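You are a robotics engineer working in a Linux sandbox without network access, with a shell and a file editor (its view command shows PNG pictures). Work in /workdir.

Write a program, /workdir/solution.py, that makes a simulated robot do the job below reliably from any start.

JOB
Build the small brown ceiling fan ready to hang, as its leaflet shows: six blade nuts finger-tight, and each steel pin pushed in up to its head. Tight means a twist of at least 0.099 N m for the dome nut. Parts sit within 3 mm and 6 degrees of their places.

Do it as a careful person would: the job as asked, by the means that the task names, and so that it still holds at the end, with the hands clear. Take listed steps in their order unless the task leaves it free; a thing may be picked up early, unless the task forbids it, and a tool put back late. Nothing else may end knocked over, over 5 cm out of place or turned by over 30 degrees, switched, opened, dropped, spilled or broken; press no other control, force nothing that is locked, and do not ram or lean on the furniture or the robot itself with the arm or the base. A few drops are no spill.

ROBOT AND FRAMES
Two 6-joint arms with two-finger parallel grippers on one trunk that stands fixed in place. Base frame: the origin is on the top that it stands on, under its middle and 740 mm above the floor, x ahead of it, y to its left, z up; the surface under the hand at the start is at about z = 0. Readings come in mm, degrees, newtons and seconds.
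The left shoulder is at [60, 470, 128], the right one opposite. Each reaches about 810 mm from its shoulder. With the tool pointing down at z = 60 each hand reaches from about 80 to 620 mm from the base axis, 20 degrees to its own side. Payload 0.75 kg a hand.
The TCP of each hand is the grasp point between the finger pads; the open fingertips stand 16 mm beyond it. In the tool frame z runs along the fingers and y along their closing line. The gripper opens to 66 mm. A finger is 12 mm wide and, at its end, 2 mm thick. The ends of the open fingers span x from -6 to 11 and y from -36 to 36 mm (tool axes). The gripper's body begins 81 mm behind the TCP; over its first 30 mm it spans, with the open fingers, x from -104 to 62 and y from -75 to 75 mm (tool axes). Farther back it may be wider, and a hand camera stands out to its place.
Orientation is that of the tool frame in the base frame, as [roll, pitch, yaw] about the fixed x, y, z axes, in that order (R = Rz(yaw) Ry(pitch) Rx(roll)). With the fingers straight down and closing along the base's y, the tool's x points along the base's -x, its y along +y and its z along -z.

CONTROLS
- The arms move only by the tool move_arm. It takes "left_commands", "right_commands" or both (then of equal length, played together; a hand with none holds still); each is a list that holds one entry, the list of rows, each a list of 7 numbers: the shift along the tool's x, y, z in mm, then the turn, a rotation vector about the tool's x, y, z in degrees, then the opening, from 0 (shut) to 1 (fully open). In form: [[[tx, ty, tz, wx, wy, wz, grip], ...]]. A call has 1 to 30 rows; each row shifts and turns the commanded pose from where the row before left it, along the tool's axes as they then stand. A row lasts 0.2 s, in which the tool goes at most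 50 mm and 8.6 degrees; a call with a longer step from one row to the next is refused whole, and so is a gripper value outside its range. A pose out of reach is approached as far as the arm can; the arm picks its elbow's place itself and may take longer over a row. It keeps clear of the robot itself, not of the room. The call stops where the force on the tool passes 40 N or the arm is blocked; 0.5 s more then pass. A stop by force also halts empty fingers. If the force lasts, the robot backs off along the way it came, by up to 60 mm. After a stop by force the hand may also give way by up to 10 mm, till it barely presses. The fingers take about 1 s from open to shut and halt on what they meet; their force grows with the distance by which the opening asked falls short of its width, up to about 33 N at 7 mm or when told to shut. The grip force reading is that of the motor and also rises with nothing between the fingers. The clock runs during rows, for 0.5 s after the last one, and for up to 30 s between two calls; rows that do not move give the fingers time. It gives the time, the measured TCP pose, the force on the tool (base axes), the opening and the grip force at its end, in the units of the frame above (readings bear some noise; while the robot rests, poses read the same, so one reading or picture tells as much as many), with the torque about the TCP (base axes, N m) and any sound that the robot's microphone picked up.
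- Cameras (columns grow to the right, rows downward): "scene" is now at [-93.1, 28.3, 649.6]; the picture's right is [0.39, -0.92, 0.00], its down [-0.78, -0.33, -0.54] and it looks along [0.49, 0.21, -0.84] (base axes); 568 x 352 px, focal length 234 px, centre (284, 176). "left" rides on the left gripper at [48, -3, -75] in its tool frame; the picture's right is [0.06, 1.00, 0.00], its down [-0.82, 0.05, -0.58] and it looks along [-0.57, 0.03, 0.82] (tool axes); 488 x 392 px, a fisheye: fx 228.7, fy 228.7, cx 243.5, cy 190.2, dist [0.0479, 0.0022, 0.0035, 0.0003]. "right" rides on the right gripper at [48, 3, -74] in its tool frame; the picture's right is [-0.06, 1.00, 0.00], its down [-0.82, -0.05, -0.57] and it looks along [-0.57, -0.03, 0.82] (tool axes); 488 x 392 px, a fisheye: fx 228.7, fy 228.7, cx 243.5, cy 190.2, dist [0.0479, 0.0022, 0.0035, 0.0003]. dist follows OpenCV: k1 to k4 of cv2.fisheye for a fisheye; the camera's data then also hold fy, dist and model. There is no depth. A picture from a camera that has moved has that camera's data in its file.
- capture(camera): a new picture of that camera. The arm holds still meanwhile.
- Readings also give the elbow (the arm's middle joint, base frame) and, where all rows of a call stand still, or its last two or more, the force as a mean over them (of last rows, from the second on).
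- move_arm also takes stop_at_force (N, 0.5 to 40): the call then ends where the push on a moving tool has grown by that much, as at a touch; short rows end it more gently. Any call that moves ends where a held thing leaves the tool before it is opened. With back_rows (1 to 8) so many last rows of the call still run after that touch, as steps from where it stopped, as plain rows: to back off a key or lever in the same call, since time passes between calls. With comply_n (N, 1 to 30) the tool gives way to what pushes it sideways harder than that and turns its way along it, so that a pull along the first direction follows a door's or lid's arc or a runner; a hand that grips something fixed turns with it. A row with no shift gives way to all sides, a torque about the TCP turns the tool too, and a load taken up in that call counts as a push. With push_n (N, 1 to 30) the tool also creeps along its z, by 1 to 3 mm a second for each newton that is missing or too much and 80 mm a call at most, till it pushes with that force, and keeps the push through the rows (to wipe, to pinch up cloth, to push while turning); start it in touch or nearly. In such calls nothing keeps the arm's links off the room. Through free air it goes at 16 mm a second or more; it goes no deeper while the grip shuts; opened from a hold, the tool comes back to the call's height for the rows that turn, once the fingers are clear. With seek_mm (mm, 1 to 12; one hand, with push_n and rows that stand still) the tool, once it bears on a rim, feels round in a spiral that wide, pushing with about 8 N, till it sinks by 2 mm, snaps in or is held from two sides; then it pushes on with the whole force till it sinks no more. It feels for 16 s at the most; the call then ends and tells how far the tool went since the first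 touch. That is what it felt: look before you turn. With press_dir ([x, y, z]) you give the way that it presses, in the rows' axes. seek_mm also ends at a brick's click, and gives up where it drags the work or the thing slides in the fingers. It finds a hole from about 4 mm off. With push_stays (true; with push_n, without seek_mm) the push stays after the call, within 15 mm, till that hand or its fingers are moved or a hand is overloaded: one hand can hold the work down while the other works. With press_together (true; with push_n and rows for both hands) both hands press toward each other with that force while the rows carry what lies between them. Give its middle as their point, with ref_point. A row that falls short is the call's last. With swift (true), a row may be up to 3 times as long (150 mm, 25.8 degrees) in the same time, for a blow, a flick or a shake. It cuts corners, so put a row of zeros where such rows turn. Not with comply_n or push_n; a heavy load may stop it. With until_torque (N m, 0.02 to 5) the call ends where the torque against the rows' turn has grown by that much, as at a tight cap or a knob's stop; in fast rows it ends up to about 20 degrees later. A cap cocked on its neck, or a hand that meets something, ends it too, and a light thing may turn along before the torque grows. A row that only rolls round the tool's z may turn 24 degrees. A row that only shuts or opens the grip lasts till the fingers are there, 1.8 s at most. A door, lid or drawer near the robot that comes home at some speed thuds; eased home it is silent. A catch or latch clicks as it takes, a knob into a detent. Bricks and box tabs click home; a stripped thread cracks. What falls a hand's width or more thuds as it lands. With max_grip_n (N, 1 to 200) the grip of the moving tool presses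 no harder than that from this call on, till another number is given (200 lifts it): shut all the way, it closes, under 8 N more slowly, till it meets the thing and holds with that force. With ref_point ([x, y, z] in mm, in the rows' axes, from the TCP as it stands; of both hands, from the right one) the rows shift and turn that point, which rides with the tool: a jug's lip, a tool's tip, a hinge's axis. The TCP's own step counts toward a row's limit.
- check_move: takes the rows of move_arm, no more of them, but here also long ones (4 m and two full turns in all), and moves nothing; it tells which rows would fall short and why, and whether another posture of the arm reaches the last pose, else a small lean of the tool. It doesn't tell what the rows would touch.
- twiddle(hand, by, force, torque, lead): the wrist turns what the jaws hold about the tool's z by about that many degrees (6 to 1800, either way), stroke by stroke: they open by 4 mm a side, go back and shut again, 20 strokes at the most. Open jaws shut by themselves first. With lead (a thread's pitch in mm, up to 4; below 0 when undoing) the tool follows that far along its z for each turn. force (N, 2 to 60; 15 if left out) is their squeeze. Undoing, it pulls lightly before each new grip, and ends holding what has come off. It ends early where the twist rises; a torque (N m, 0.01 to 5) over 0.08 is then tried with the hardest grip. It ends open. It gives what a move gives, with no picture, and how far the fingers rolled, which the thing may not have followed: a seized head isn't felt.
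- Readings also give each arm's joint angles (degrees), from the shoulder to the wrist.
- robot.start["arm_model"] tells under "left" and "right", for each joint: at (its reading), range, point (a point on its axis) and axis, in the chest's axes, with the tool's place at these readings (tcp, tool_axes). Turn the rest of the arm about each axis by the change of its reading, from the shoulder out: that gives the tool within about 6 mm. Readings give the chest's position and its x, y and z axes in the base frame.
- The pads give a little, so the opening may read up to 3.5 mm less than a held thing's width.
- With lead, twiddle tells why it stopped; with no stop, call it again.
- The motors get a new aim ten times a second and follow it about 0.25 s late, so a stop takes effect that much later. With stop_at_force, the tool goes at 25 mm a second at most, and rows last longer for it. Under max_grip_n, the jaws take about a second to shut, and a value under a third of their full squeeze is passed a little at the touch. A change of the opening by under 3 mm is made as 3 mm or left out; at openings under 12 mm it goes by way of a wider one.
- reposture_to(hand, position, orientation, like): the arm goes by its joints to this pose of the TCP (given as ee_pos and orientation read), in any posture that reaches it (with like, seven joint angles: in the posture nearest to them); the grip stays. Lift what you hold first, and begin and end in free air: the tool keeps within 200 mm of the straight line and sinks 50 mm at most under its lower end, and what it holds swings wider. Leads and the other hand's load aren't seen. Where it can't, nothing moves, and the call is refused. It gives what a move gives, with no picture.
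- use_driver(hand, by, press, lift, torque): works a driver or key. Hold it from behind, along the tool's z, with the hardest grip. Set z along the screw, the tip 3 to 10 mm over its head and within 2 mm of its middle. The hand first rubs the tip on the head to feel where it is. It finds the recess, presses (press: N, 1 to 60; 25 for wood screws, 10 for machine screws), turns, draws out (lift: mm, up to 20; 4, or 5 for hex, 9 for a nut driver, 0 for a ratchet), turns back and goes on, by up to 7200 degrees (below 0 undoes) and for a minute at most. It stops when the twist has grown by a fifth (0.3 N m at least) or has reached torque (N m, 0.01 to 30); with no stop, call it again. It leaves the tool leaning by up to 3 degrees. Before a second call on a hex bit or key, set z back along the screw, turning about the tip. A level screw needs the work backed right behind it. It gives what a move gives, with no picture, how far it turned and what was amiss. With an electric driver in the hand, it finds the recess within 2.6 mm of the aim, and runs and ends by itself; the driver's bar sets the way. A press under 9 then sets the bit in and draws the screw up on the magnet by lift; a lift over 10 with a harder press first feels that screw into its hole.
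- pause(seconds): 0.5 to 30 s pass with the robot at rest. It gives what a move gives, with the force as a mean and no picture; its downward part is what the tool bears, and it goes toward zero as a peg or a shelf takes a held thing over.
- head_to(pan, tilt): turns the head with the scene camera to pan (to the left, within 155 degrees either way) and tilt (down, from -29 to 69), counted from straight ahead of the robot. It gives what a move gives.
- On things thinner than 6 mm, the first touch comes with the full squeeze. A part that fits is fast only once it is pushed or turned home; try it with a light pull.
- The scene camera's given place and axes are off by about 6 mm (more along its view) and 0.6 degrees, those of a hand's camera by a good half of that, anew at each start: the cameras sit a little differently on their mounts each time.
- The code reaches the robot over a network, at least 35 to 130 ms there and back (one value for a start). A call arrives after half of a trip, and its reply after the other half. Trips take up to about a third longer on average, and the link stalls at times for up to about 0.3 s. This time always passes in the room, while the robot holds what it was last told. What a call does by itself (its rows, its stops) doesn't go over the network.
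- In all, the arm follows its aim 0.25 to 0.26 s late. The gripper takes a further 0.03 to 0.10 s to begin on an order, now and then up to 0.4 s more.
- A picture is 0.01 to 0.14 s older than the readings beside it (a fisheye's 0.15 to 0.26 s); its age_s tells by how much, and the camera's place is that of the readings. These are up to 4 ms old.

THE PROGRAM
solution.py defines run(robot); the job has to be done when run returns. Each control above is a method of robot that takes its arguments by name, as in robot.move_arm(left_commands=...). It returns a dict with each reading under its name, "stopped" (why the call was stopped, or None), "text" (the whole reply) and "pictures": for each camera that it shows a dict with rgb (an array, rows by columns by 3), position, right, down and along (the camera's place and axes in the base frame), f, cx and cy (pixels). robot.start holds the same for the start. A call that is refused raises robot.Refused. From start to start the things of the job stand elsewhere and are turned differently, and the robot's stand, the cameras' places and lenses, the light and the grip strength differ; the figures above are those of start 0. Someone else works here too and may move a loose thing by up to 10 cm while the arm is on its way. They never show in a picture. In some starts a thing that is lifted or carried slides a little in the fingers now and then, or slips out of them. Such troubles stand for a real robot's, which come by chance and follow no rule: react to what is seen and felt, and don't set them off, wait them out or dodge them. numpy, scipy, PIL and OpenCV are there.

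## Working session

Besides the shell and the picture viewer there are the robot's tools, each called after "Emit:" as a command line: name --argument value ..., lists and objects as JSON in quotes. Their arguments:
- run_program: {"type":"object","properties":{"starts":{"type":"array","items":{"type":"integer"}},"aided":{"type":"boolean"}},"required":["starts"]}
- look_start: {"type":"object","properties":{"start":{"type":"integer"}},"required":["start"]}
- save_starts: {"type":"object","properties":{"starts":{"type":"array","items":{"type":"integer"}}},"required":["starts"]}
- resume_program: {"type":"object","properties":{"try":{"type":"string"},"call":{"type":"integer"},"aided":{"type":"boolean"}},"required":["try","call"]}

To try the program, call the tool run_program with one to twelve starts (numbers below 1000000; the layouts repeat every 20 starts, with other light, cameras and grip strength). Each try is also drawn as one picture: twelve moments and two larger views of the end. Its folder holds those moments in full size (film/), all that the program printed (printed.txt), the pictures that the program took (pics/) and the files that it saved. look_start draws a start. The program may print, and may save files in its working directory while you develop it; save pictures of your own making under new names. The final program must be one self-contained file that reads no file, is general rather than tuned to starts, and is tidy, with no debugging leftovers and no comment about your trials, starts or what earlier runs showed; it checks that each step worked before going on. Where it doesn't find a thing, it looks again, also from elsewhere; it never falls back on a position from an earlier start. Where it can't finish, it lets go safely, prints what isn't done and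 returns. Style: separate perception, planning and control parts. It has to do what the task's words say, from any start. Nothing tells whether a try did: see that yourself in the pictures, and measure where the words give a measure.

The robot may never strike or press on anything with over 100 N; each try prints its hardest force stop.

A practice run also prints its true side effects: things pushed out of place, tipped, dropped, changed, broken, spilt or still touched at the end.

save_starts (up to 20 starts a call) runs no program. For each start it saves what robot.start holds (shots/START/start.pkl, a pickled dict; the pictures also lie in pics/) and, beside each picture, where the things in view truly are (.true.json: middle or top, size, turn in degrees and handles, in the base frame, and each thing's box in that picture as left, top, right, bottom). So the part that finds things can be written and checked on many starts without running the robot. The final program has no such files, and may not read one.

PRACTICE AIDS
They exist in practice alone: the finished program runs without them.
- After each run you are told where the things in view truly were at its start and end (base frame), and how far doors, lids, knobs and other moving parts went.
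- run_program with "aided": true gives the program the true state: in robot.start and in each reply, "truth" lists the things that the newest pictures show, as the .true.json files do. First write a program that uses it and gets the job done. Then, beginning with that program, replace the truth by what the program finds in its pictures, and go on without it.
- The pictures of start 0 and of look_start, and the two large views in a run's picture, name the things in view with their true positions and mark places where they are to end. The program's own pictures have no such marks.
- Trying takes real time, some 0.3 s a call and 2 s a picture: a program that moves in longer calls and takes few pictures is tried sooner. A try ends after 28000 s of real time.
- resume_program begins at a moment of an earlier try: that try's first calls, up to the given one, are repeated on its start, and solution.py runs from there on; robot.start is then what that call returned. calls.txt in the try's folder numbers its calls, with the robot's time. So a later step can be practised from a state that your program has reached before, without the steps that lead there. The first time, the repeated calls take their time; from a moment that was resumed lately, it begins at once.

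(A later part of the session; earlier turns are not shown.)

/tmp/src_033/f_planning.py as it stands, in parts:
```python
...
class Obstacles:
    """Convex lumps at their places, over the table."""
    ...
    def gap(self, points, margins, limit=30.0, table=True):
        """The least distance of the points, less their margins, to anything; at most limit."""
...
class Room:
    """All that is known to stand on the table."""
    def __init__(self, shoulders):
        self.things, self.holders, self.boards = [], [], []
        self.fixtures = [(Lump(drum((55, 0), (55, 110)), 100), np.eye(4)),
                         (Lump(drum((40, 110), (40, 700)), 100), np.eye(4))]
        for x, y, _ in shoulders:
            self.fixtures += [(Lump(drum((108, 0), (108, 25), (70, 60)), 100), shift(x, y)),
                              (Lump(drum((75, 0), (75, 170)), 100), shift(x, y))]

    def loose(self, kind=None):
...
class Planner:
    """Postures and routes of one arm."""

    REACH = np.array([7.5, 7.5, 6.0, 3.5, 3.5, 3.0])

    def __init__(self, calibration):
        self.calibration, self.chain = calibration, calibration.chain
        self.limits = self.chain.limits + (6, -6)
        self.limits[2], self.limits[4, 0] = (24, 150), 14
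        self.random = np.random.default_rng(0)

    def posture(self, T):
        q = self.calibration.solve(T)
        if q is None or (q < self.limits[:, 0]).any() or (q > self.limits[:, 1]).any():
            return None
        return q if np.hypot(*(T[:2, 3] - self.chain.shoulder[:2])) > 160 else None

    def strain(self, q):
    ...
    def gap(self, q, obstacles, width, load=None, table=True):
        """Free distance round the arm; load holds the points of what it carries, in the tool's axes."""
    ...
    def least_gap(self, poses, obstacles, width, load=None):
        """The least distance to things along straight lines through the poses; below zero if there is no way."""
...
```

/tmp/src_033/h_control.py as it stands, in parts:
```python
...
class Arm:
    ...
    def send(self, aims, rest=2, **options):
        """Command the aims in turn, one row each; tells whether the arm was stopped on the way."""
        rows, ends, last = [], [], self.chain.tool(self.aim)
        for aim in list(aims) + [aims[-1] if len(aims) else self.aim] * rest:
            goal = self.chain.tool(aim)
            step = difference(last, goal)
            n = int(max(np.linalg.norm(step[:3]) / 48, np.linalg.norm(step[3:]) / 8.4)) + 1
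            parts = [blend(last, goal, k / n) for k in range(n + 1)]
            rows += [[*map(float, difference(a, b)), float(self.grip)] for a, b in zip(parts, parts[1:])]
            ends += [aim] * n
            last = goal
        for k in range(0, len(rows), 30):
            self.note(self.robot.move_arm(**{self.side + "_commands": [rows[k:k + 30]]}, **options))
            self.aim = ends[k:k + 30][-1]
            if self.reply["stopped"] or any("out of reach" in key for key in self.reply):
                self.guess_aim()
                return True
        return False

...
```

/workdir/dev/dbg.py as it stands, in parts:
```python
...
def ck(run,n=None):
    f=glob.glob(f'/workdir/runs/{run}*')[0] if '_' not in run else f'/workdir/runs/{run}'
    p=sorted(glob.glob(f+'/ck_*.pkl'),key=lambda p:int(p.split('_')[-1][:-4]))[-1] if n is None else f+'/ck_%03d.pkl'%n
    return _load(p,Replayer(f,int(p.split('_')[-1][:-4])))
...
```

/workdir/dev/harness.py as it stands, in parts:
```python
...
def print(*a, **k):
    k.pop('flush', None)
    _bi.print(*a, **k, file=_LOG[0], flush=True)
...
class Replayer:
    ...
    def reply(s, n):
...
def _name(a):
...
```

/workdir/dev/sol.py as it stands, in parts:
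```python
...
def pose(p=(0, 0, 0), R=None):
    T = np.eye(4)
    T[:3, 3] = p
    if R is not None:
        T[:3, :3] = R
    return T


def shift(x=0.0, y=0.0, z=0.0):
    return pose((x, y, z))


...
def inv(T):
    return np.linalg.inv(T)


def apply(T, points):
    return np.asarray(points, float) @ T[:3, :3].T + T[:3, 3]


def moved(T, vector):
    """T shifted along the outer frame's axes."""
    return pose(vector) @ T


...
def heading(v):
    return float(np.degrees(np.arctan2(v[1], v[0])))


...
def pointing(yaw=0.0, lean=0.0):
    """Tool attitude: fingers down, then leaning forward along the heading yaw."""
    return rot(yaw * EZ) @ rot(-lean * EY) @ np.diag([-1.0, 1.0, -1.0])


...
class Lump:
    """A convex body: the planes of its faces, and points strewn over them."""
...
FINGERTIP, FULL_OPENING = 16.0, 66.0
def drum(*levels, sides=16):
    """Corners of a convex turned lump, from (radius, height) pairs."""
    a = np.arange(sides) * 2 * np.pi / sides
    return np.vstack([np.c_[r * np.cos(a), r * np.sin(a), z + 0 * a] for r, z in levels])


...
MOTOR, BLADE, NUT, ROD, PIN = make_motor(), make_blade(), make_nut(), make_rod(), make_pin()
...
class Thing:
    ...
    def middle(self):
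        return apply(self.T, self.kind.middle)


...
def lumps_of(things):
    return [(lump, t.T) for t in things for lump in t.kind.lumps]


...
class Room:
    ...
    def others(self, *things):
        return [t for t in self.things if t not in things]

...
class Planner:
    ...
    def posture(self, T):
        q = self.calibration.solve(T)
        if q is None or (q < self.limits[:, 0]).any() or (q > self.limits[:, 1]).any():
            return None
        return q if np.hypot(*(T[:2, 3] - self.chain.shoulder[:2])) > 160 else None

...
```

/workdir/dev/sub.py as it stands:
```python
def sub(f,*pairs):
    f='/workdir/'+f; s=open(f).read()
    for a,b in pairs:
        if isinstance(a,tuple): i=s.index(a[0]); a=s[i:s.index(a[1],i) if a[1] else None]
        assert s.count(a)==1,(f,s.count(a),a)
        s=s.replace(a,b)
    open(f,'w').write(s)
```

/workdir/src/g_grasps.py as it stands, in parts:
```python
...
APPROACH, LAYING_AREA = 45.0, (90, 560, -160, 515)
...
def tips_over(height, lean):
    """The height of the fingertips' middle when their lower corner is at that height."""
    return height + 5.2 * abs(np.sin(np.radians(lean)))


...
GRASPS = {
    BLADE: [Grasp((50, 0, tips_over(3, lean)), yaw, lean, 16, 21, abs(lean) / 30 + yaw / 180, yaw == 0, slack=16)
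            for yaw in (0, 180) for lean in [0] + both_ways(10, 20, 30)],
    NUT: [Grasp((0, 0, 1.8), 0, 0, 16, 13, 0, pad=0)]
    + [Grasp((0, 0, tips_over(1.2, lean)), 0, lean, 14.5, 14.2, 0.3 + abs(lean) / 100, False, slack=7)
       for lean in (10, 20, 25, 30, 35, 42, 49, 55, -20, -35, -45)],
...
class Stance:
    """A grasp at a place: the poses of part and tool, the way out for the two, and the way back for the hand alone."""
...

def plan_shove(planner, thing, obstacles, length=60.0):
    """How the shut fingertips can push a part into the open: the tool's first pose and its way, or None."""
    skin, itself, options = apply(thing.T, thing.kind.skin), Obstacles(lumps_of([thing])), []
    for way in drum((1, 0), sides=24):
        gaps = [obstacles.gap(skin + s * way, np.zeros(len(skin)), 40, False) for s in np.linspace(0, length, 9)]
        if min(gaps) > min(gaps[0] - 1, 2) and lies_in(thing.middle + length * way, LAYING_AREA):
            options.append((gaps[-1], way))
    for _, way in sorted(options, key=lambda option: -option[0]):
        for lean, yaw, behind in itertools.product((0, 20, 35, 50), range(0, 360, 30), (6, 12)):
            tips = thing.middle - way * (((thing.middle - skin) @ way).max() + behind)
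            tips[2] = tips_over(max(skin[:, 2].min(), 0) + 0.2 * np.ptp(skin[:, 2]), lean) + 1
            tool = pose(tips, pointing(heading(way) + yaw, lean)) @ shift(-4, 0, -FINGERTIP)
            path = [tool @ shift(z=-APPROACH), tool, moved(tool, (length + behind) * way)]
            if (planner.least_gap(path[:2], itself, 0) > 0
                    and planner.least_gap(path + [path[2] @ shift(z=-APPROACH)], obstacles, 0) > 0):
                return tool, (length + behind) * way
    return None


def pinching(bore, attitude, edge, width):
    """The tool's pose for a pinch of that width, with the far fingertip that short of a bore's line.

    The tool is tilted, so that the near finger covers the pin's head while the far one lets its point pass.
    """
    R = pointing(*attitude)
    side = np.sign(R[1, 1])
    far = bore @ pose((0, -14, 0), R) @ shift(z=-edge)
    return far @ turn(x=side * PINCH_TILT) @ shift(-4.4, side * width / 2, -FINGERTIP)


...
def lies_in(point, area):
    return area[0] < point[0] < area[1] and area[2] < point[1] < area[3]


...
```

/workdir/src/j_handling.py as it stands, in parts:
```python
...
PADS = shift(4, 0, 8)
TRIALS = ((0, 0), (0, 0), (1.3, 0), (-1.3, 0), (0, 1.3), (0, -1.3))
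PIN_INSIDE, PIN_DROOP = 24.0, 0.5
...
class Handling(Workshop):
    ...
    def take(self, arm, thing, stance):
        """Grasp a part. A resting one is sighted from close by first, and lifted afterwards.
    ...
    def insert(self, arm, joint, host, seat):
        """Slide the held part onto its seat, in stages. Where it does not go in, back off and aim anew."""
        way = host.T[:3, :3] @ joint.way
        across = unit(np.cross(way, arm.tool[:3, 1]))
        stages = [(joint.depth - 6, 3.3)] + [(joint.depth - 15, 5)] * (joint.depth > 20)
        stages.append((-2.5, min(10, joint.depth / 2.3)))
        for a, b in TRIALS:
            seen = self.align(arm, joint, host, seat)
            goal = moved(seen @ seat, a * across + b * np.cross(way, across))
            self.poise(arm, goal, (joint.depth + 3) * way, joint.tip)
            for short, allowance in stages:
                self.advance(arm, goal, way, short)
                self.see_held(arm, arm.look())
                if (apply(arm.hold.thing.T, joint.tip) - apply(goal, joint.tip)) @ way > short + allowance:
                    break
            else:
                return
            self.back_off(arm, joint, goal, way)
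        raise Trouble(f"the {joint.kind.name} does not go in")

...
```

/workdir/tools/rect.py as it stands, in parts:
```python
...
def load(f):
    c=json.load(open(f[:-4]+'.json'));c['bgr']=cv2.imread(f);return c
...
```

```bash
cd /workdir/runs; awk '/^> mount trim/{f=1} f{print} /^== done trim/{exit}' 034_start63/log.txt | grep -v "^> advance\|see_fan+far\|^> align" | cut -c1-170 | head -64; ls 034_start63/dbg*
```

```text
> mount trim ring#12  @954
> take left trim ring(219,60,5) lean44/h44  @954
   #959 see_loose s0.95 n142 c0.00  moved(tool axes) [-0.85  0.45  1.37  0.32  0.67 -0.31]
   settle 1 calls -> 0.52
   #966 see_held s0.59 n37 c0.00  moved(tool axes) [-0.33  0.03 -0.09  0.02  1.71  0.  ]
   #966 see_held+far s0.74 n64 c0.00  moved(tool axes) [-0.75  0.76  0.18 -0.69  0.49  0.8 ]
   @966 held tool [214.19  55.82  64.19] width 34.7 gripF 32.5 F [-1.2, -0.2, -4.1] Tq [-0.13, 0.08, -0.03] bias [ 0.    0.04  0.03  0.    0.01 -0.03]
     hold [-2.04  0.75  0.54 -0.69  0.41  0.8 ]
> insert left trim ring#12 rod(335,149,205)   @966
   #969 see_held s0.71 n60 c0.00  moved(tool axes) [-0.05 -0.03  0.21  0.03  0.28 -0.05]
   #969 see_held+far s0.75 n58 c0.00  moved(tool axes) [-0.45 -0.24  1.19  0.15  0.88 -0.25]
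   #969 see_fan s0.84 n92 c0.86  moved(tool axes) [ 0.44  0.28 -0.4  -0.26  0.07 -0.27]
   #969 see_host s0.96 n169 c0.92  moved(tool axes) [ 1.12 -0.79 -2.96 -0.41 -0.71 -0.13]
   settle 1 calls -> 0.46
< advance 134.76
   @973  tool [325.86 145.22 318.13] width 34.7 gripF 32.8 F [1.6, -5.9, 3.7] Tq [0.05, 0.04, 0.12] bias [-0.12  0.04 -0.19  0.03  0.11  0.14]
   #974 see_held s0.70 n59 c0.00  moved(tool axes) [-0.13 -0.03  0.29  0.07  0.16 -0.04]
   #974 see_held+far s0.73 n59 c0.00  moved(tool axes) [-1.28 -0.3   2.63  0.2   0.63 -0.5 ]
< advance 153.93
   @976  tool [325.32 145.54 337.43] width 34.7 gripF 33.3 F [-0.1, 5.3, -3.0] Tq [-0.13, 0.05, -0.14] bias [-0.12  0.04 -0.19  0.03  0.11  0.14]
   #978 see_held s0.72 n59 c0.00  moved(tool axes) [-0.16 -0.07  0.36  0.13  0.11 -0.06]
   #978 see_held+far s0.74 n59 c0.00  moved(tool axes) [-0.2  -0.28  0.54  0.28  0.35 -0.3 ]
   #978 see_fan s0.86 n90 c0.88  moved(tool axes) [-0.24  0.77  0.31  0.03  0.06 -0.08]
   #978 see_host s0.97 n168 c0.92  moved(tool axes) [ 1.37 -2.11 -3.1  -1.57 -0.81 -1.02]
   settle 2 calls -> 0.53
< advance 134.04
   @983  tool [325.91 145.74 317.57] width 34.7 gripF 32.9 F [1.8, -5.4, 5.0] Tq [0.1, 0.08, 0.09] bias [-0.07  0.04  0.   -0.02 -0.03 -0.01]
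   #984 see_held s0.78 n60 c0.00  moved(tool axes) [-0.23 -0.05  0.38  0.14 -0.07  0.01]
   #984 see_held+far s0.80 n57 c0.00  moved(tool axes) [-0.57 -0.07  1.09  0.09  0.1  -0.25]
< advance 133.79
   @985  tool [326.89 148.26 317.22] width 34.7 gripF 32.9 F [1.4, -3.6, 9.9] Tq [0.13, -0.02, 0.08] bias [-0.07  0.04  0.   -0.02 -0.03 -0.01]
   #986 see_held s0.78 n59 c0.00  moved(tool axes) [ 0.03 -0.04  0.07  0.07  0.31  0.02]
   #986 see_held+far s0.80 n59 c0.00  moved(tool axes) [-0.82 -0.24  1.85  0.25  0.84 -0.23]
< advance 153.07
   @988  tool [326.77 147.97 336.63] width 34.7 gripF 32.8 F [0.0, 4.4, -3.3] Tq [-0.09, 0.03, -0.1] bias [-0.07  0.04  0.   -0.02 -0.03 -0.01]
   #990 see_held s0.78 n58 c0.00  moved(tool axes) [-0.05 -0.04  0.15  0.07  0.1  -0.03]
   #990 see_held+far s0.77 n55 c0.00  moved(tool axes) [-0.5  -0.07  1.16  0.08  0.58 -0.25]
   #990 see_fan s0.85 n89 c0.87  moved(tool axes) [ 0.06  0.54 -0.11  0.11  0.06  0.05]
   #990 see_host s0.97 n167 c0.93  moved(tool axes) [ 0.82 -2.14 -2.53 -1.91 -0.56 -1.33]
   settle 0 calls -> 0.40
< advance 134.06
   @993  tool [324.23 144.95 317.85] width 34.7 gripF 32.6 F [2.0, -6.5, 4.2] Tq [0.1, 0.13, 0.1] bias [-0.02  0.04 -0.01 -0.03 -0.    0.  ]
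   #994 see_held s0.78 n58 c0.00  moved(tool axes) [-0.02 -0.02  0.08  0.08  0.11 -0.01]
   #994 see_held+far s0.77 n55 c0.00  moved(tool axes) [-0.2  -0.07  0.48  0.1   0.34 -0.13]
< advance 133.84
   @995  tool [325.51 148.87 317.5 ] width 34.7 gripF 33.2 F [1.4, -3.7, 8.9] Tq [0.18, -0.03, 0.11] bias [-0.02  0.04 -0.01 -0.03 -0.    0.  ]
   #996 see_held s0.79 n58 c0.00  moved(tool axes) [-0.07 -0.03  0.07  0.03 -0.07 -0.03]
   #996 see_held+far s0.78 n54 c0.00  moved(tool axes) [-0.61 -0.01  1.14  0.02  0.05 -0.06]
< advance 152.24
   @998  tool [325.67 147.68 335.91] width 34.7 gripF 32.4 F [-0.9, 4.9, -3.3] Tq [-0.1, -0.01, -0.12] bias [-0.02  0.04 -0.01 -0.03 -0.    0.  ]
   #1000 see_held s0.77 n58 c0.00  moved(tool axes) [ 0.02 -0.01  0.04  0.05  0.08 -0.01]
   #1000 see_held+far s0.76 n57 c0.00  moved(tool axes) [ 0.14 -0.11 -0.04  0.09  0.59 -0.14]
   #1000 see_fan s0.88 n87 c0.88  moved(tool axes) [-0.59 -0.15  0.37  0.02  0.01 -0.07]
   #1000 see_host s0.95 n169 c0.91  moved(tool axes) [ 0.94 -1.6  -2.36 -0.25 -0.52  0.17]
   settle 0 calls -> 0.26
< advance 133.65
   @1003  tool [326.27 147.83 317.49] width 34.7 gripF 32.8 F [1.1, -5.9, 5.2] Tq [0.11, 0.06, 0.09] bias [-0.03  0.04  0.05 -0.03  0.03 -0.01]
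   #1004 see_held s0.77 n57 c0.00  moved(tool axes) [-0.04 -0.01  0.06 -0.    0.07 -0.04]
   #1004 see_held+far s0.78 n51 c0.00  moved(tool axes) [-4.5   0.02 -6.27  0.02 -3.82  0.19]
< advance 133.38
   @1005  tool [327.55 151.14 317.05] width 34.7 gripF 33.1 F [1.1, -4.6, 10.1] Tq [0.12, -0.05, 0.09] bias [-0.03  0.04  0.05 -0.03  0.03 -0.01]
   #1006 see_held s0.76 n58 c0.00  moved(tool axes) [-0.01 -0.03  0.03  0.03 -0.14 -0.03]
   #1006 see_held+far s0.76 n56 c0.00  moved(tool axes) [-0.18 -0.11  0.48  0.13  0.32 -0.02]
< advance 152.58
034_start63/dbg_052.jpg
034_start63/dbg_080.jpg
034_start63/dbg_1006.jpg
034_start63/dbg_1054.jpg
034_start63/dbg_1097.jpg
034_start63/dbg_1147.jpg
034_start63/dbg_1205.jpg
034_start63/dbg_1249.jpg
034_start63/dbg_1307.jpg
034_start63/dbg_1316.jpg
034_start63/dbg_1345.jpg
034_start63/dbg_1379.jpg
034_start63/dbg_1441.jpg
034_start63/dbg_1497.jpg
034_start63/dbg_153.jpg
034_start63/dbg_1553.jpg
034_start63/dbg_1606.jpg
034_start63/dbg_1660.jpg
034_start63/dbg_225.jpg
034_start63/dbg_239.jpg
034_start63/dbg_303.jpg
034_start63/dbg_380.jpg
034_start63/dbg_461.jpg
034_start63/dbg_529.jpg
034_start63/dbg_542.jpg
034_start63/dbg_608.jpg
034_start63/dbg_641.jpg
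034_start63/dbg_713.jpg
034_start63/dbg_731.jpg
034_start63/dbg_802.jpg
034_start63/dbg_822.jpg
034_start63/dbg_837.jpg
034_start63/dbg_877.jpg
034_start63/dbg_929.jpg
034_start63/dbg_959.jpg
```

```bash
cd /workdir/runs; awk '/^> mount reel/{f=1} f{print} /^== done reel/{exit}' 034_start63/log.txt | grep -v "^> advance\|see_fan+far\|^> align" | cut -c1-170 | head -44;  awk '/^> mount reel/{f=1} f{print} /^== done reel/{exit}' 034_start60/log.txt | grep -v "^> advance\|see_fan+far\|^> align" | cut -c1-170 | head -34
```

```text
> mount reel#16  @1437
> take left reel(220,450,10) lean45/h-59  @1437
   #1441 see_loose s0.83 n199 c0.53  moved(tool axes) [-0.03  0.1  -1.16  0.24  0.02  0.26]
   settle 1 calls -> 0.55
   #1448 see_held s0.94 n208 c0.48  moved(tool axes) [-0.32  0.16  1.49  1.07  1.24  1.41]
   @1448 held tool [225.92 438.58  62.65] width 28.2 gripF 15.4 F [0.1, -0.3, -4.3] Tq [-0.08, -0.09, -0.02] bias [ 0.   -0.14  0.71  0.22 -0.36 -0.38]
     hold [-2.16  0.17 -0.07  1.08  0.65  1.4 ]
> insert left reel#16 shackle(336,149,302)   @1448
   #1452 see_held s0.88 n209 c0.71  moved(tool axes) [ 0.08 -0.   -0.34 -0.04  1.22 -0.05]
   #1452 see_fan s0.84 n47 c0.90  moved(tool axes) [0.17 0.32 0.07 0.07 0.05 0.09]
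   #1452 see_host s0.78 n376 c0.57  moved(tool axes) [-0.53 -0.46  1.45 -1.14  0.1  -0.96]
   settle 1 calls -> 0.20
< advance 26.30
   @1456  tool [333.19 154.79 356.42] width 28.2 gripF 15.9 F [4.0, -3.6, 6.7] Tq [0.07, 0.04, -0.04] bias [ 0.05 -0.99  1.45  0.14 -0.61  0.42]
   #1457 see_held s0.90 n212 c0.67  moved(tool axes) [-0.04 -0.01  0.02  0.01  0.16 -0.05]
< advance 40.81
   @1459  tool [332.38 154.91 370.93] width 28.2 gripF 15.7 F [-3.2, 1.4, -3.4] Tq [-0.12, -0.07, 0.06] bias [ 0.05 -0.99  1.45  0.14 -0.61  0.42]
   #1461 see_held s0.94 n210 c0.71  moved(tool axes) [ 0.03  0.01  0.04  0.01 -0.35 -0.04]
   #1461 see_fan s0.76 n49 c0.85  moved(tool axes) [0.23 0.34 0.04 0.18 0.06 0.19]
   #1461 see_host s0.76 n375 c0.56  moved(tool axes) [-0.27 -0.68  1.49 -0.92 -0.19 -0.82]
   settle 1 calls -> 0.25
< advance 26.13
   @1465  tool [333.42 154.73 356.04] width 28.2 gripF 15.0 F [3.7, -2.1, 6.6] Tq [0.06, 0.05, -0.06] bias [ 0.03 -0.91  1.3   0.19 -0.56  0.4 ]
   #1466 see_held s0.91 n208 c0.64  moved(tool axes) [-0.07 -0.02  0.1   0.01 -0.13 -0.08]
< advance 41.44
   @1468  tool [333.71 154.65 371.36] width 28.2 gripF 15.8 F [-2.9, 2.7, -3.6] Tq [-0.13, -0.05, 0.08] bias [ 0.03 -0.91  1.3   0.19 -0.56  0.4 ]
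   #1470 see_held s0.91 n210 c0.73  moved(tool axes) [ 0.09  0.01 -0.14 -0.    0.26 -0.03]
   #1470 see_fan s0.80 n48 c0.89  moved(tool axes) [0.27 0.36 0.   0.15 0.06 0.16]
   #1470 see_host s0.76 n376 c0.57  moved(tool axes) [-0.21 -0.95  1.98 -1.04 -0.09 -0.83]
   settle 3 calls -> 0.30
< advance 26.35
   @1476  tool [333.23 154.73 355.84] width 28.2 gripF 15.0 F [3.5, -2.2, 6.0] Tq [-0.05, 0.1, -0.07] bias [ 0.04 -0.84  1.02  0.1  -0.42  0.43]
   #1477 see_held s0.91 n210 c0.63  moved(tool axes) [-0.13 -0.01  0.17  0.   -0.24 -0.03]
< advance 43.54
   @1479  tool [331.71 154.18 372.98] width 28.2 gripF 15.7 F [-3.9, 1.9, -2.8] Tq [-0.12, -0.05, 0.07] bias [ 0.04 -0.84  1.02  0.1  -0.42  0.43]
   #1481 see_held s0.90 n211 c0.70  moved(tool axes) [ 0.14  0.01 -0.22  0.01  0.4  -0.03]
   #1481 see_fan s0.78 n47 c0.89  moved(tool axes) [0.3  0.04 0.05 0.2  0.08 0.17]
   #1481 see_host s0.77 n377 c0.54  moved(tool axes) [-0.2  -1.09  1.51 -0.74 -0.21 -0.68]
   settle 0 calls -> 0.46
< advance 26.73
   @1484  tool [333.11 152.32 356.54] width 28.2 gripF 15.1 F [3.3, -2.8, 6.1] Tq [0.07, 0.05, -0.05] bias [ 0.09 -0.77  0.99  0.09 -0.41  0.41]
   #1485 see_held s0.87 n212 c0.62  moved(tool axes) [ 0.05  0.01 -0.05  0.02 -0.   -0.04]
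< advance 42.11
   @1487  tool [333.   150.96 371.88] width 28.2 gripF 15.0 F [-3.0, 1.4, -3.7] Tq [-0.14, -0.09, 0.09] bias [ 0.09 -0.77  0.99  0.09 -0.41  0.41]
> mount reel#16  @1205
> take left reel(160,-99,10) lean54/h-120  @1205
   #1208 see_loose s0.99 n247 c0.82  moved(tool axes) [ 1.74 -0.42 -3.48  0.11 -0.41 -0.16]
   settle 4 calls -> 0.86
   #1218 see_held s0.94 n279 c0.65  moved(tool axes) [-1.1   0.17  4.02 -0.22  3.   -0.68]
   @1218 held tool [166.35 -93.06  70.46] width 28.2 gripF 13.0 F [0.5, -1.0, -3.5] Tq [-0.02, -0.01, 0.09] bias [ 0.    0.11 -0.04  0.15 -0.12  0.02]
     hold [ 1.44  0.12  3.71 -0.22  3.38 -0.69]
> insert left reel#16 shackle(338,151,302)   @1218
   #1222 see_held s0.80 n277 c0.53  moved(tool axes) [ 0.06 -0.06 -0.3   0.02  0.16 -0.05]
   #1222 see_fan s0.82 n274 c0.75  moved(tool axes) [-0.03 -0.32  0.08 -0.18 -0.02  0.02]
   #1222 see_host s0.72 n49 c0.43  moved(tool axes) [ 0.05 -0.39  0.33 -1.19  0.    1.8 ]
   settle 3 calls -> 0.16
< advance 26.94
   @1228  tool [337.72 162.52 357.8 ] width 28.2 gripF 13.4 F [3.3, -2.9, 6.7] Tq [0.09, 0.01, 0.02] bias [-0.13  0.21  0.11  0.04 -0.16  0.02]
   #1229 see_held s0.77 n280 c0.51  moved(tool axes) [ 0.12 -0.06 -0.18  0.18  0.25  0.02]
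   #1229 see_held+far s0.82 n260 c0.69  moved(tool axes) [ 0.77 -0.33 -1.91  0.02 -1.14 -0.3 ]
< advance 41.22
   @1231  tool [338.01 161.22 370.22] width 28.2 gripF 13.4 F [-3.4, 1.1, -4.3] Tq [-0.05, -0.08, 0.06] bias [-0.13  0.21  0.11  0.04 -0.16  0.02]
   #1233 see_held s0.83 n284 c0.52  moved(tool axes) [-0.38 -0.06 -0.42  0.18 -2.49 -0.1 ]
   #1233 see_fan s0.82 n255 c0.75  moved(tool axes) [ 0.51 -1.32  0.25 -0.14  0.01  0.1 ]
   #1233 see_host s1.00 n44 c0.55  moved(tool axes) [ 0.17 -0.09  0.3  -0.   -0.13  0.18]
   settle 0 calls -> 0.45
< advance 23.90
   @1236  tool [337.75 161.88 352.46] width 28.2 gripF 13.4 F [4.2, -1.6, 5.2] Tq [0.01, 0.08, -0.04] bias [-0.08  0.15  0.19  0.01 -0.19  0.07]
   #1237 see_held s0.68 n276 c0.43  moved(tool axes) [-0.2   0.14 -0.52  0.05 -5.58  0.23]
   #1237 see_held+far s0.96 n259 c0.80  moved(tool axes) [-0.59  0.19  0.95 -0.14 13.01  0.34]
< advance 42.29
   @1239  tool [336.73 161.62 370.83] width 28.2 gripF 13.3 F [-3.4, 2.3, -4.4] Tq [-0.08, -0.06, 0.11] bias [-0.08  0.15  0.19  0.01 -0.19  0.07]
   #1242 see_held s0.91 n269 c0.85  moved(tool axes) [ 0.25  0.02 -0.08 -0.    1.41  0.  ]
   #1242 see_fan s0.84 n341 c0.75  moved(tool axes) [-1.45 -0.86 -0.46 -0.01 -0.15 -0.08]
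   #1242 see_host s0.95 n33 c0.88  moved(tool axes) [ 1.23  0.04  0.8  -0.8  -0.27  1.18]
   settle 1 calls -> 0.49
< advance 27.62
   @1246  tool [336.64 163.21 358.35] width 28.2 gripF 13.7 F [4.1, -2.1, 10.4] Tq [0.12, 0.03, -0.01] bias [-0.12 -0.09  0.75  0.1  -0.39  0.08]
```

View /workdir/runs/034_start63/dbg_959.jpg

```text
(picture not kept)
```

View /workdir/runs/034_start63/dbg_1441.jpg

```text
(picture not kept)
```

```bash
cd /workdir/runs; for n in 63 60; do awk '/^> mount (reel|trim)/{f=1} f{print} /^== done (reel|trim)/{f=0}' 034_start$n/log.txt | grep -E "^> (mount|take|put)|^trouble|^< advance|     hold" | cut -c1-70 | sed 's/< advance //' | tr '\n' ' '; echo; echo; done; for f in 03[234]_start*; do echo -n "$f: "; awk '/^> mount/{k=$3$4} /^> align/{c[k]++} END{for(x in c) if (c[x]>1 && x !~ /^nut|^blade/) printf "%s=%d ", x, c[x]; print ""}' $f/log.txt; done
```

```text
> mount trim ring#12  @954 > take left trim ring(219,60,5) lean44/h44  @954      hold [-2.04  0.75  0.54 -0.69  0.41  0.8 ] 134.76 153.93 134.04 133.79 153.07 134.06 133.84 152.24 133.65 133.38 152.58 133.90 134.08 153.34 133.54 133.54 152.72 trouble: the trim ring does not go in > mount trim ring#12  @1032 133.80 133.72 152.26 132.69 132.56 151.84 133.74 133.45 151.65 133.67 133.66 153.52 133.76 133.71 152.44 133.22 133.03 153.53 trouble: the trim ring does not go in > mount trim ring#12  @1102 132.94 132.96 152.89 133.13 132.95 152.69 133.05 132.69 151.98 133.26 133.00 151.94 132.54 132.85 154.03 133.59 133.16 153.02 trouble: the trim ring does not go in > mount trim ring#12  @1174 > put left lean43/h45  @1174 -0.64 > take left trim ring(214,26,5) lean43/h45  @1184      hold [-0.96  0.08  1.31 -0.3   1.97  0.43] 133.94 133.76 152.69 133.53 133.65 152.78 133.80 133.88 154.03 133.45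 132.40 152.77 135.07 153.18 134.92 152.41 trouble: the trim ring does not go in > mount trim ring#12  @1263 135.39 152.30 134.47 152.90 134.65 153.53 134.11 120.63 0.02 > mount reel#16  @1437 > take left reel(220,450,10) lean45/h-59  @1437      hold [-2.16  0.17 -0.07  1.08  0.65  1.4 ] 26.30 40.81 26.13 41.44 26.35 43.54 26.73 42.11 26.59 43.36 26.68 41.90 trouble: the reel does not go in > mount reel#16  @1507 26.59 41.89 26.61 42.50 26.64 41.37 26.45 41.53 26.86 41.55 26.45 41.36 trouble: the reel does not go in > mount reel#16  @1563 26.80 43.14 26.73 42.35 20.35 11.31 0.49 

> mount trim ring#12  @1015 > take left trim ring(360,342,6) lean43/h15  @1015      hold [ 1.85  0.17 -1.16  0.07 -0.97  0.04] 131.77 124.18 0.26 > mount reel#16  @1205 > take left reel(160,-99,10) lean54/h-120  @1205      hold [ 1.44  0.12  3.71 -0.22  3.38 -0.69] 26.94 41.22 23.90 42.29 27.62 40.15 25.22 44.16 27.89 42.46 27.88 41.83 trouble: the reel does not go in > mount reel#16  @1278 20.35 12.83 1.85 

032_start46: reel#16@433=2 
032_start47: rod#9@42=2 
032_start48: 
032_start49: pin#17@440=2 
032_start50: 
032_start51: trimring#12=4 
033_start52: cupcanopy#13=2 
033_start53: 
033_start54: reel#16@1140=4 
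033_start55: 
033_start56: reel#16@1057=6 
033_start57: cupcanopy#13=3 
033_start58: shackle#14@1170=3 
033_start59: cupcanopy#13=2 
034_start60: cupcanopy#13=2 reel#16@1205=6 
034_start61: cupcanopy#13=5 
034_start62: 
034_start63: reel#16@1507=6 reel#16@1563=3 trimring#12=28 reel#16@1437=6 
034_start64: 
034_start65: 
034_start66: 
034_start67: 
```

```bash
cd /workdir/runs; for n in 60 61 63; do grep -B7 "^trouble: the nut has slid" 034_start$n/log.txt | grep -E "hold |see_held|take|trouble" | cut -c1-130; done; for f in 03[234]_start*; do echo -n "$f: "; awk '/^> mount|^> screw_on/{k=$3} /^> align/{c[k]++} END{for(x in c) if (c[x]>1 && x ~ /^nut|^blade/) printf "%s=%d ", x, c[x]; print ""}' $f/log.txt; done; sed -n 1,32p 034_start67/log.txt | cut -c1-200; grep -A14 "search nut  @883" 034_start67/log.txt | cut -c1-160
```

```text
   #201 see_held+far s0.92 n51 c0.71  moved(tool axes) [-1.84  0.12  2.84  0.54 16.97 -0.94]
trouble: the nut has slid in the fingers
   #243 see_held+far s0.93 n54 c0.72  moved(tool axes) [-2.24  0.02  2.92 -0.08 15.85  0.13]
trouble: the nut has slid in the fingers
trouble: the nut has slid in the fingers
   #118 see_held s0.83 n63 c0.73  moved(tool axes) [-1.03  0.16 -0.7   0.07  1.15 -0.01]
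     hold [-0.39  0.17 -1.62  0.07  1.19 -0.02]
   #124 see_held s0.66 n62 c0.35  moved(tool axes) [-0.01 -0.06  0.02  0.1   0.29  0.26]
   #124 see_held+far s0.66 n55 c0.48  moved(tool axes) [ 2.59 -0.33  1.02  0.03 -5.12 -0.07]
trouble: the nut has slid in the fingers
   #237 see_held+far s0.77 n58 c0.69  moved(tool axes) [ 0.32  0.13  3.43  0.12 18.22  0.33]
trouble: the nut has slid in the fingers
   #269 see_held s0.76 n57 c0.53  moved(tool axes) [ 0.64 -0.09 -0.7  -0.68 -0.79  0.16]
   #269 see_held+far s0.83 n64 c0.60  moved(tool axes) [ 0.77 -0.12 -2.56 -0.61 -8.17  0.65]
     hold [ 3.38 -0.16 -1.92 -0.62 -7.59  0.71]
trouble: the nut has slid in the fingers
   #309 see_held+far s0.92 n59 c0.73  moved(tool axes) [ 1.02  0.27  2.5   0.22 16.75  0.1 ]
trouble: the nut has slid in the fingers
   #440 see_held s0.66 n54 c0.53  moved(tool axes) [-1.19  0.04 -1.08  0.09 -0.6  -0.01]
   #440 see_held+far s0.71 n59 c0.50  moved(tool axes) [ 0.57  0.03 -3.56 -0.03 -4.63 -0.17]
trouble: the nut has slid in the fingers
032_start46: 
032_start47: 
032_start48: 
032_start49: 
032_start50: 
032_start51: 
033_start52: nut#2=3 blade#3=2 blade#6=2 
033_start53: 
033_start54: nut#2=2 blade#3=2 
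033_start55: nut#8=2 
033_start56: blade#3=2 
033_start57: blade#0=2 nut#4=4 nut#5=2 blade#6=2 
033_start58: blade#0=2 nut#2=2 blade#3=2 nut#8=6 
033_start59: nut#2=2 nut#4=6 
034_start60: nut#2=5 nut#4=4 
034_start61: nut#1=2 nut#2=6 
034_start62: nut#1=2 blade#0=6 
034_start63: nut#5=4 
034_start64: blade#3=4 
034_start65: 
034_start66: 
034_start67: 
detect motor (334,151)m1.64
detect rod (385,487)m1.89 (193,5)m0.97
detect blade (304,-8)m1.78 (367,-116)m1.71 (289,-243)m1.48
detect rod (387,479)m1.73
detect bell canopy (214,328)m1.46
detect cup canopy (234,461)m1.18
detect trim ring (418,239)m1.37
detect reel (428,322)m1.55
detect pin (519,395)m1.66
detect nut (446,63)m1.60 (441,127)m1.58 (446,184)m1.58 (494,202)m1.55 (477,-21)m1.54 (403,177)m1.47
detect shackle (372,398)m0.95
> search pin  @48
detect pin 
detect pin 
detect pin 
detect pin 
detect pin 
detect pin (439,396)m1.62 (480,395)m1.56
> confirm pin    @64
detect pin (440,397)m1.72
> search pin  @73
detect pin 
detect pin 
detect pin 
detect pin 
detect pin (343,266)m1.21
> confirm pin    @86
detect pin 
detect pin (479,394)m1.82 (480,395)m1.80
> confirm pin    @98
detect pin (480,396)m1.49
== surveyed  call 106  t 248  cpu 49  wall {'reposture_to': 1, 'move_arm': 258, 'capture': 85}
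> search nut  @883
detect nut 
detect nut 
detect nut (222,18)m1.58
> confirm nut    @893
detect nut (222,18)m1.62
> take left nut(222,18,7) lean0/h142  @901
   #904 see_loose s0.73 n90 c0.75  moved(tool axes) [ 0.16 -0.07 -0.05  0.02 -0.07  0.65]
   settle 1 calls -> 0.39
   #911 see_held s0.81 n64 c0.73  moved(tool axes) [ 0.89 -0.16 -1.58 -0.78 -1.66  0.87]
   @911 held tool [222.43  19.07  62.53] width 12.7 gripF 8.2 F [-0.7, -1.2, -3.9] Tq [-0.13, -0.06, 0.01] bias [ 0.    0.02 -0.05  0.    0.05  0.  ]
     hold [ 1.2  -0.1  -1.58 -0.78 -1.63  0.87]
> align left nut#8 motor(327,140,69)   @912
   #917 see_held s0.81 n57 c0.45  moved(tool axes) [ 0.35  0.04 -0.12  0.15  0.05 -0.44]
   #917 see_fan s0.81 n233 c0.43  moved(tool axes) [ 0.1  -0.62  0.32  0.05  0.12 -0.01]
```

```bash
cd /workdir; export OPENBLAS_NUM_THREADS=1; nproc; python - <<'E'
exec(open('dev/sub.py').read())
sub('src/f_planning.py',
 ("""            self.fixtures += [(Lump(drum((108, 0), (108, 25), (70, 60)), 100), shift(x, y)),
                              (Lump(drum((75, 0), (75, 170)), 100), shift(x, y))]
""","""            self.fixtures.append((Lump(drum((108, 0), (108, 145), (70, 175)), 100), shift(x, y)))
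"""),
 ('''    """Postures and routes of one arm."""''','''    """Postures and routes of one arm. It shuns the postures near those that the robot has declined to take."""'''),
 ("""        self.random = np.random.default_rng(0)
""","""        self.random, self.declined = np.random.default_rng(0), []
"""),
 ("""        return q if np.hypot(*(T[:2, 3] - self.chain.shoulder[:2])) > 160 else None
""","""        if any(self.length(q, other) < 70 for other in self.declined):
            return None
        return q if np.hypot(*(T[:2, 3] - self.chain.shoulder[:2])) > 160 else None
"""))
sub('src/h_control.py',
 ("""            self.aim = ends[k:k + 30][-1]
""","""            self.aim = ends[k:k + 30][-1]
            if "meet the robot" in self.reply["text"]:
                self.planner.declined.append(self.aim)
"""))
sub('src/j_handling.py',
 ("TRIALS = ((0, 0), (0, 0), (1.3, 0), (-1.3, 0), (0, 1.3), (0, -1.3))",
  "TRIALS = ((0, 0), (0, 0), (1.4, 0), (-1.4, 0), (2.9, 0), (-2.9, 0), (0, 1.3), (0, -1.3), (4.4, 0), (-4.4, 0))"),
 ('''Where it does not go in, back off and aim anew."""''','''Where it does not go in, back off and aim anew.

        Pictures tell least about depth, so the further trials stray farthest along the camera's line of sight.
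        """'''))
s=open('src/g_grasps.py').read()
a=s.index("def plan_shove("); b=s.index("def pinching(")
s=s[:a]+'''def plan_shove(planner, thing, obstacles, length):
    """How the shut fingertips can push a part that far into the open: the tool's first pose and its way, or None."""
    skin, itself, options = apply(thing.T, thing.kind.skin), Obstacles(lumps_of([thing])), []
    height = max(skin[:, 2].min(), 0) + 0.2 * np.ptp(skin[:, 2])
    tools = [pose((*thing.middle[:2], tips_over(height, lean) + 1), pointing(yaw, lean)) @ shift(-4, 0, -FINGERTIP)
             for lean in (0, 15, 25, 30, 35, 42, 50) for yaw in range(0, 360, 15)]
    for way in drum((1, 0), sides=24):
        gaps = [obstacles.gap(skin + s * way, np.zeros(len(skin)), 40, False) for s in np.linspace(0, length, 9)]
        if min(gaps) > min(gaps[0] - 1, 2) and lies_in(thing.middle + length * way, LAYING_AREA):
            options.append((gaps[-1], way))
    for _, way in sorted(options, key=lambda option: -option[0]):
        for tool, behind in itertools.product(tools, (5, 8, 12)):
            tool = moved(tool, -way * (((thing.middle - skin) @ way).max() + behind))
            end = moved(tool, (length + behind) * way)
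            path = [tool, tool @ shift(z=-APPROACH)], [tool, end, end @ shift(z=-APPROACH)]
            if all(planner.least_gap(part, obstacles, 0) >= 0 for part in path) and planner.least_gap(path[0], itself, 0) >= 0:
                return tool, (length + behind) * way
    return None


'''+s[b:]
open('src/g_grasps.py','w').write(s)
E
grep -n "text" src/*.py | head; python - <<'E'
import pickle
L=pickle.load(open('/workdir/runs/034_start64/log.pkl','rb')); print(L[573][2]['text'][-420:])
E
cat > /tmp/b.py <<'E'
exec(open('/workdir/dev/dbg.py').read())
job=ck('034_start66',322); P=_bi.print
for a in (job.left,job.right): a.planner.declined=[]
room=job.room; room.fixtures=Room([a.chain.shoulder for a in (job.left,job.right)]).fixtures
thing=job.room.things[-1]
obstacles=room.obstacles([thing])
for length in (60,35,20):
    t=time.time(); r=plan_shove(job.left.planner,thing,obstacles,length)
    P(length, r and (_name(Stance(GRASPS[NUT][0],r[0]@inv(GRASPS[NUT][0].T),0,0,0)),r[1]), time.time()-t)
E
python /tmp/b.py
```

```text
2
src/a_geometry.py:1:import contextlib
src/h_control.py:64:        with contextlib.suppress(self.robot.Refused):
src/h_control.py:93:            if "meet the robot" in self.reply["text"]:
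, -0.9, -180.0]
right_wrist_force: [-0.2, 0.1, -0.7]
right_torque: [-0.02, 0.03, -0.02]
right_gripper_width: 66.0
right_grip_force: 0.0
right_joint angles: [-0.1, -18.9, 0.0, 90.8, 0.2, 109.1, 0.0]
right_elbow: [19.1, -469.8, 431.0]
left joints allow a turn about the tool's z of: [140.0, 0.0]
chest position: [0.1, 0.1, 128.1]
chest axes: [[1.0, 0.0, 0.0], [0.0, 1.0, 0.0], [0.0, 0.0, 1.0]]
head pan, tilt: [11.5, 60.2]
60 None 15.969228982925415
35 None 16.508527517318726
20 None 15.637889862060547
```

```bash
cd /workdir; export OPENBLAS_NUM_THREADS=1; python - <<'E'
import pickle
L=pickle.load(open('/workdir/runs/034_start64/log.pkl','rb')); print([k for k in L[573][2] if 'reach' in k], 'meet the robot' in L[573][2]['text'])
E
cat > /tmp/b.py <<'E'
exec(open('/workdir/dev/dbg.py').read())
job=ck('034_start66',322); P=_bi.print
for a in (job.left,job.right): a.planner.declined=[]
room=job.room; room.fixtures=Room([a.chain.shoulder for a in (job.left,job.right)]).fixtures
thing=job.room.things[-1]; planner=job.left.planner
obstacles=room.obstacles([thing]); skin=apply(thing.T, thing.kind.skin); height=2.6
groups={'motor':Obstacles(lumps_of([job.motor])),'boards':Obstacles(room.boards),'rest':Obstacles(lumps_of(room.others(thing,job.motor))+room.holders)}
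for way in drum((1,0),sides=24):
    gaps=[obstacles.gap(skin + s * way, np.zeros(len(skin)), 40, False) for s in np.linspace(0, 40, 9)]
    if min(gaps)<2: continue
    best=[]
    for lean in (20,25,28,31,35,42,50):
      for yaw in range(150,250,5):
        tool=pose((*thing.middle[:2], tips_over(height, lean) + 1), pointing(yaw, lean)) @ shift(-4, 0, -FINGERTIP)
        tool=moved(tool,-way*(((thing.middle - skin) @ way).max() + 5))
        gs=[]
        for T in (tool,tool@shift(z=-45),moved(tool,35*way)):
            q=planner.posture(T); gs.append(-99 if q is None else planner.gap(q,obstacles,0,table=False))
        best.append((min(gs),lean,yaw,np.array(gs),tool))
    b=max(best,key=lambda b:b[0]); q=planner.posture(b[4])
    P(round(heading(way)),b[:4],{k:round(planner.gap(q,o,0,table=False),1) for k,o in groups.items()})
E
python /tmp/b.py
```

```text
['left hand out of reach, approached as far as the arm can'] True
0 (np.float64(-6.965051698349975), 28, 185, array([-6.97,  5.09,  1.05])) {'motor': np.float64(-7.0), 'boards': 30.0, 'rest': 30.0}
15 (np.float64(-6.965051698349975), 28, 185, array([-6.97,  5.84,  1.89])) {'motor': np.float64(-7.0), 'boards': 30.0, 'rest': 30.0}
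30 (np.float64(-6.96505169835006), 28, 185, array([-6.97,  7.91,  6.21])) {'motor': np.float64(-7.0), 'boards': 30.0, 'rest': 30.0}
45 (np.float64(-5.612642333056128), 35, 200, array([-5.61,  4.77, -4.77])) {'motor': np.float64(-5.6), 'boards': np.float64(14.7), 'rest': 30.0}
60 (np.float64(-5.612642333056156), 35, 205, array([-5.61, 10.75,  3.46])) {'motor': np.float64(-5.6), 'boards': np.float64(16.1), 'rest': 30.0}
75 (np.float64(-3.7434070230433734), 35, 200, array([-3.74,  0.09,  4.55])) {'motor': np.float64(-3.7), 'boards': np.float64(9.3), 'rest': 30.0}
90 (np.float64(-0.3502967612531891), 35, 200, array([-0.35, -0.05,  4.98])) {'motor': np.float64(-0.4), 'boards': np.float64(6.1), 'rest': 30.0}
-120 (np.float64(-5.717598566276729), 35, 205, array([ 6.68, -2.43, -5.72])) {'motor': np.float64(7.6), 'boards': np.float64(6.7), 'rest': np.float64(29.5)}
-105 (np.float64(-3.194463204724973), 25, 175, array([ 2.44, 18.65, -3.19])) {'motor': np.float64(2.4), 'boards': np.float64(26.7), 'rest': 30.0}
-90 (np.float64(1.519854291271387), 28, 180, array([ 1.52, 17.09,  2.61])) {'motor': np.float64(1.5), 'boards': np.float64(23.1), 'rest': 30.0}
-75 (np.float64(0.2111237129807093), 35, 200, array([0.21, 3.53, 1.21])) {'motor': np.float64(0.2), 'boards': np.float64(13.5), 'rest': 30.0}
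-60 (np.float64(-4.03251340314381), 35, 200, array([-3.23,  6.21, -4.03])) {'motor': np.float64(-3.2), 'boards': np.float64(15.4), 'rest': 30.0}
-45 (np.float64(-5.6126423330561845), 35, 205, array([-5.61, 11.68, -2.25])) {'motor': np.float64(-5.6), 'boards': np.float64(22.0), 'rest': 30.0}
-30 (np.float64(-6.965051698349876), 28, 200, array([-6.97,  4.31,  7.05])) {'motor': np.float64(-7.0), 'boards': 30.0, 'rest': 30.0}
-15 (np.float64(-6.965051698349989), 28, 190, array([-6.97,  5.06,  0.36])) {'motor': np.float64(-7.0), 'boards': 30.0, 'rest': 30.0}
```

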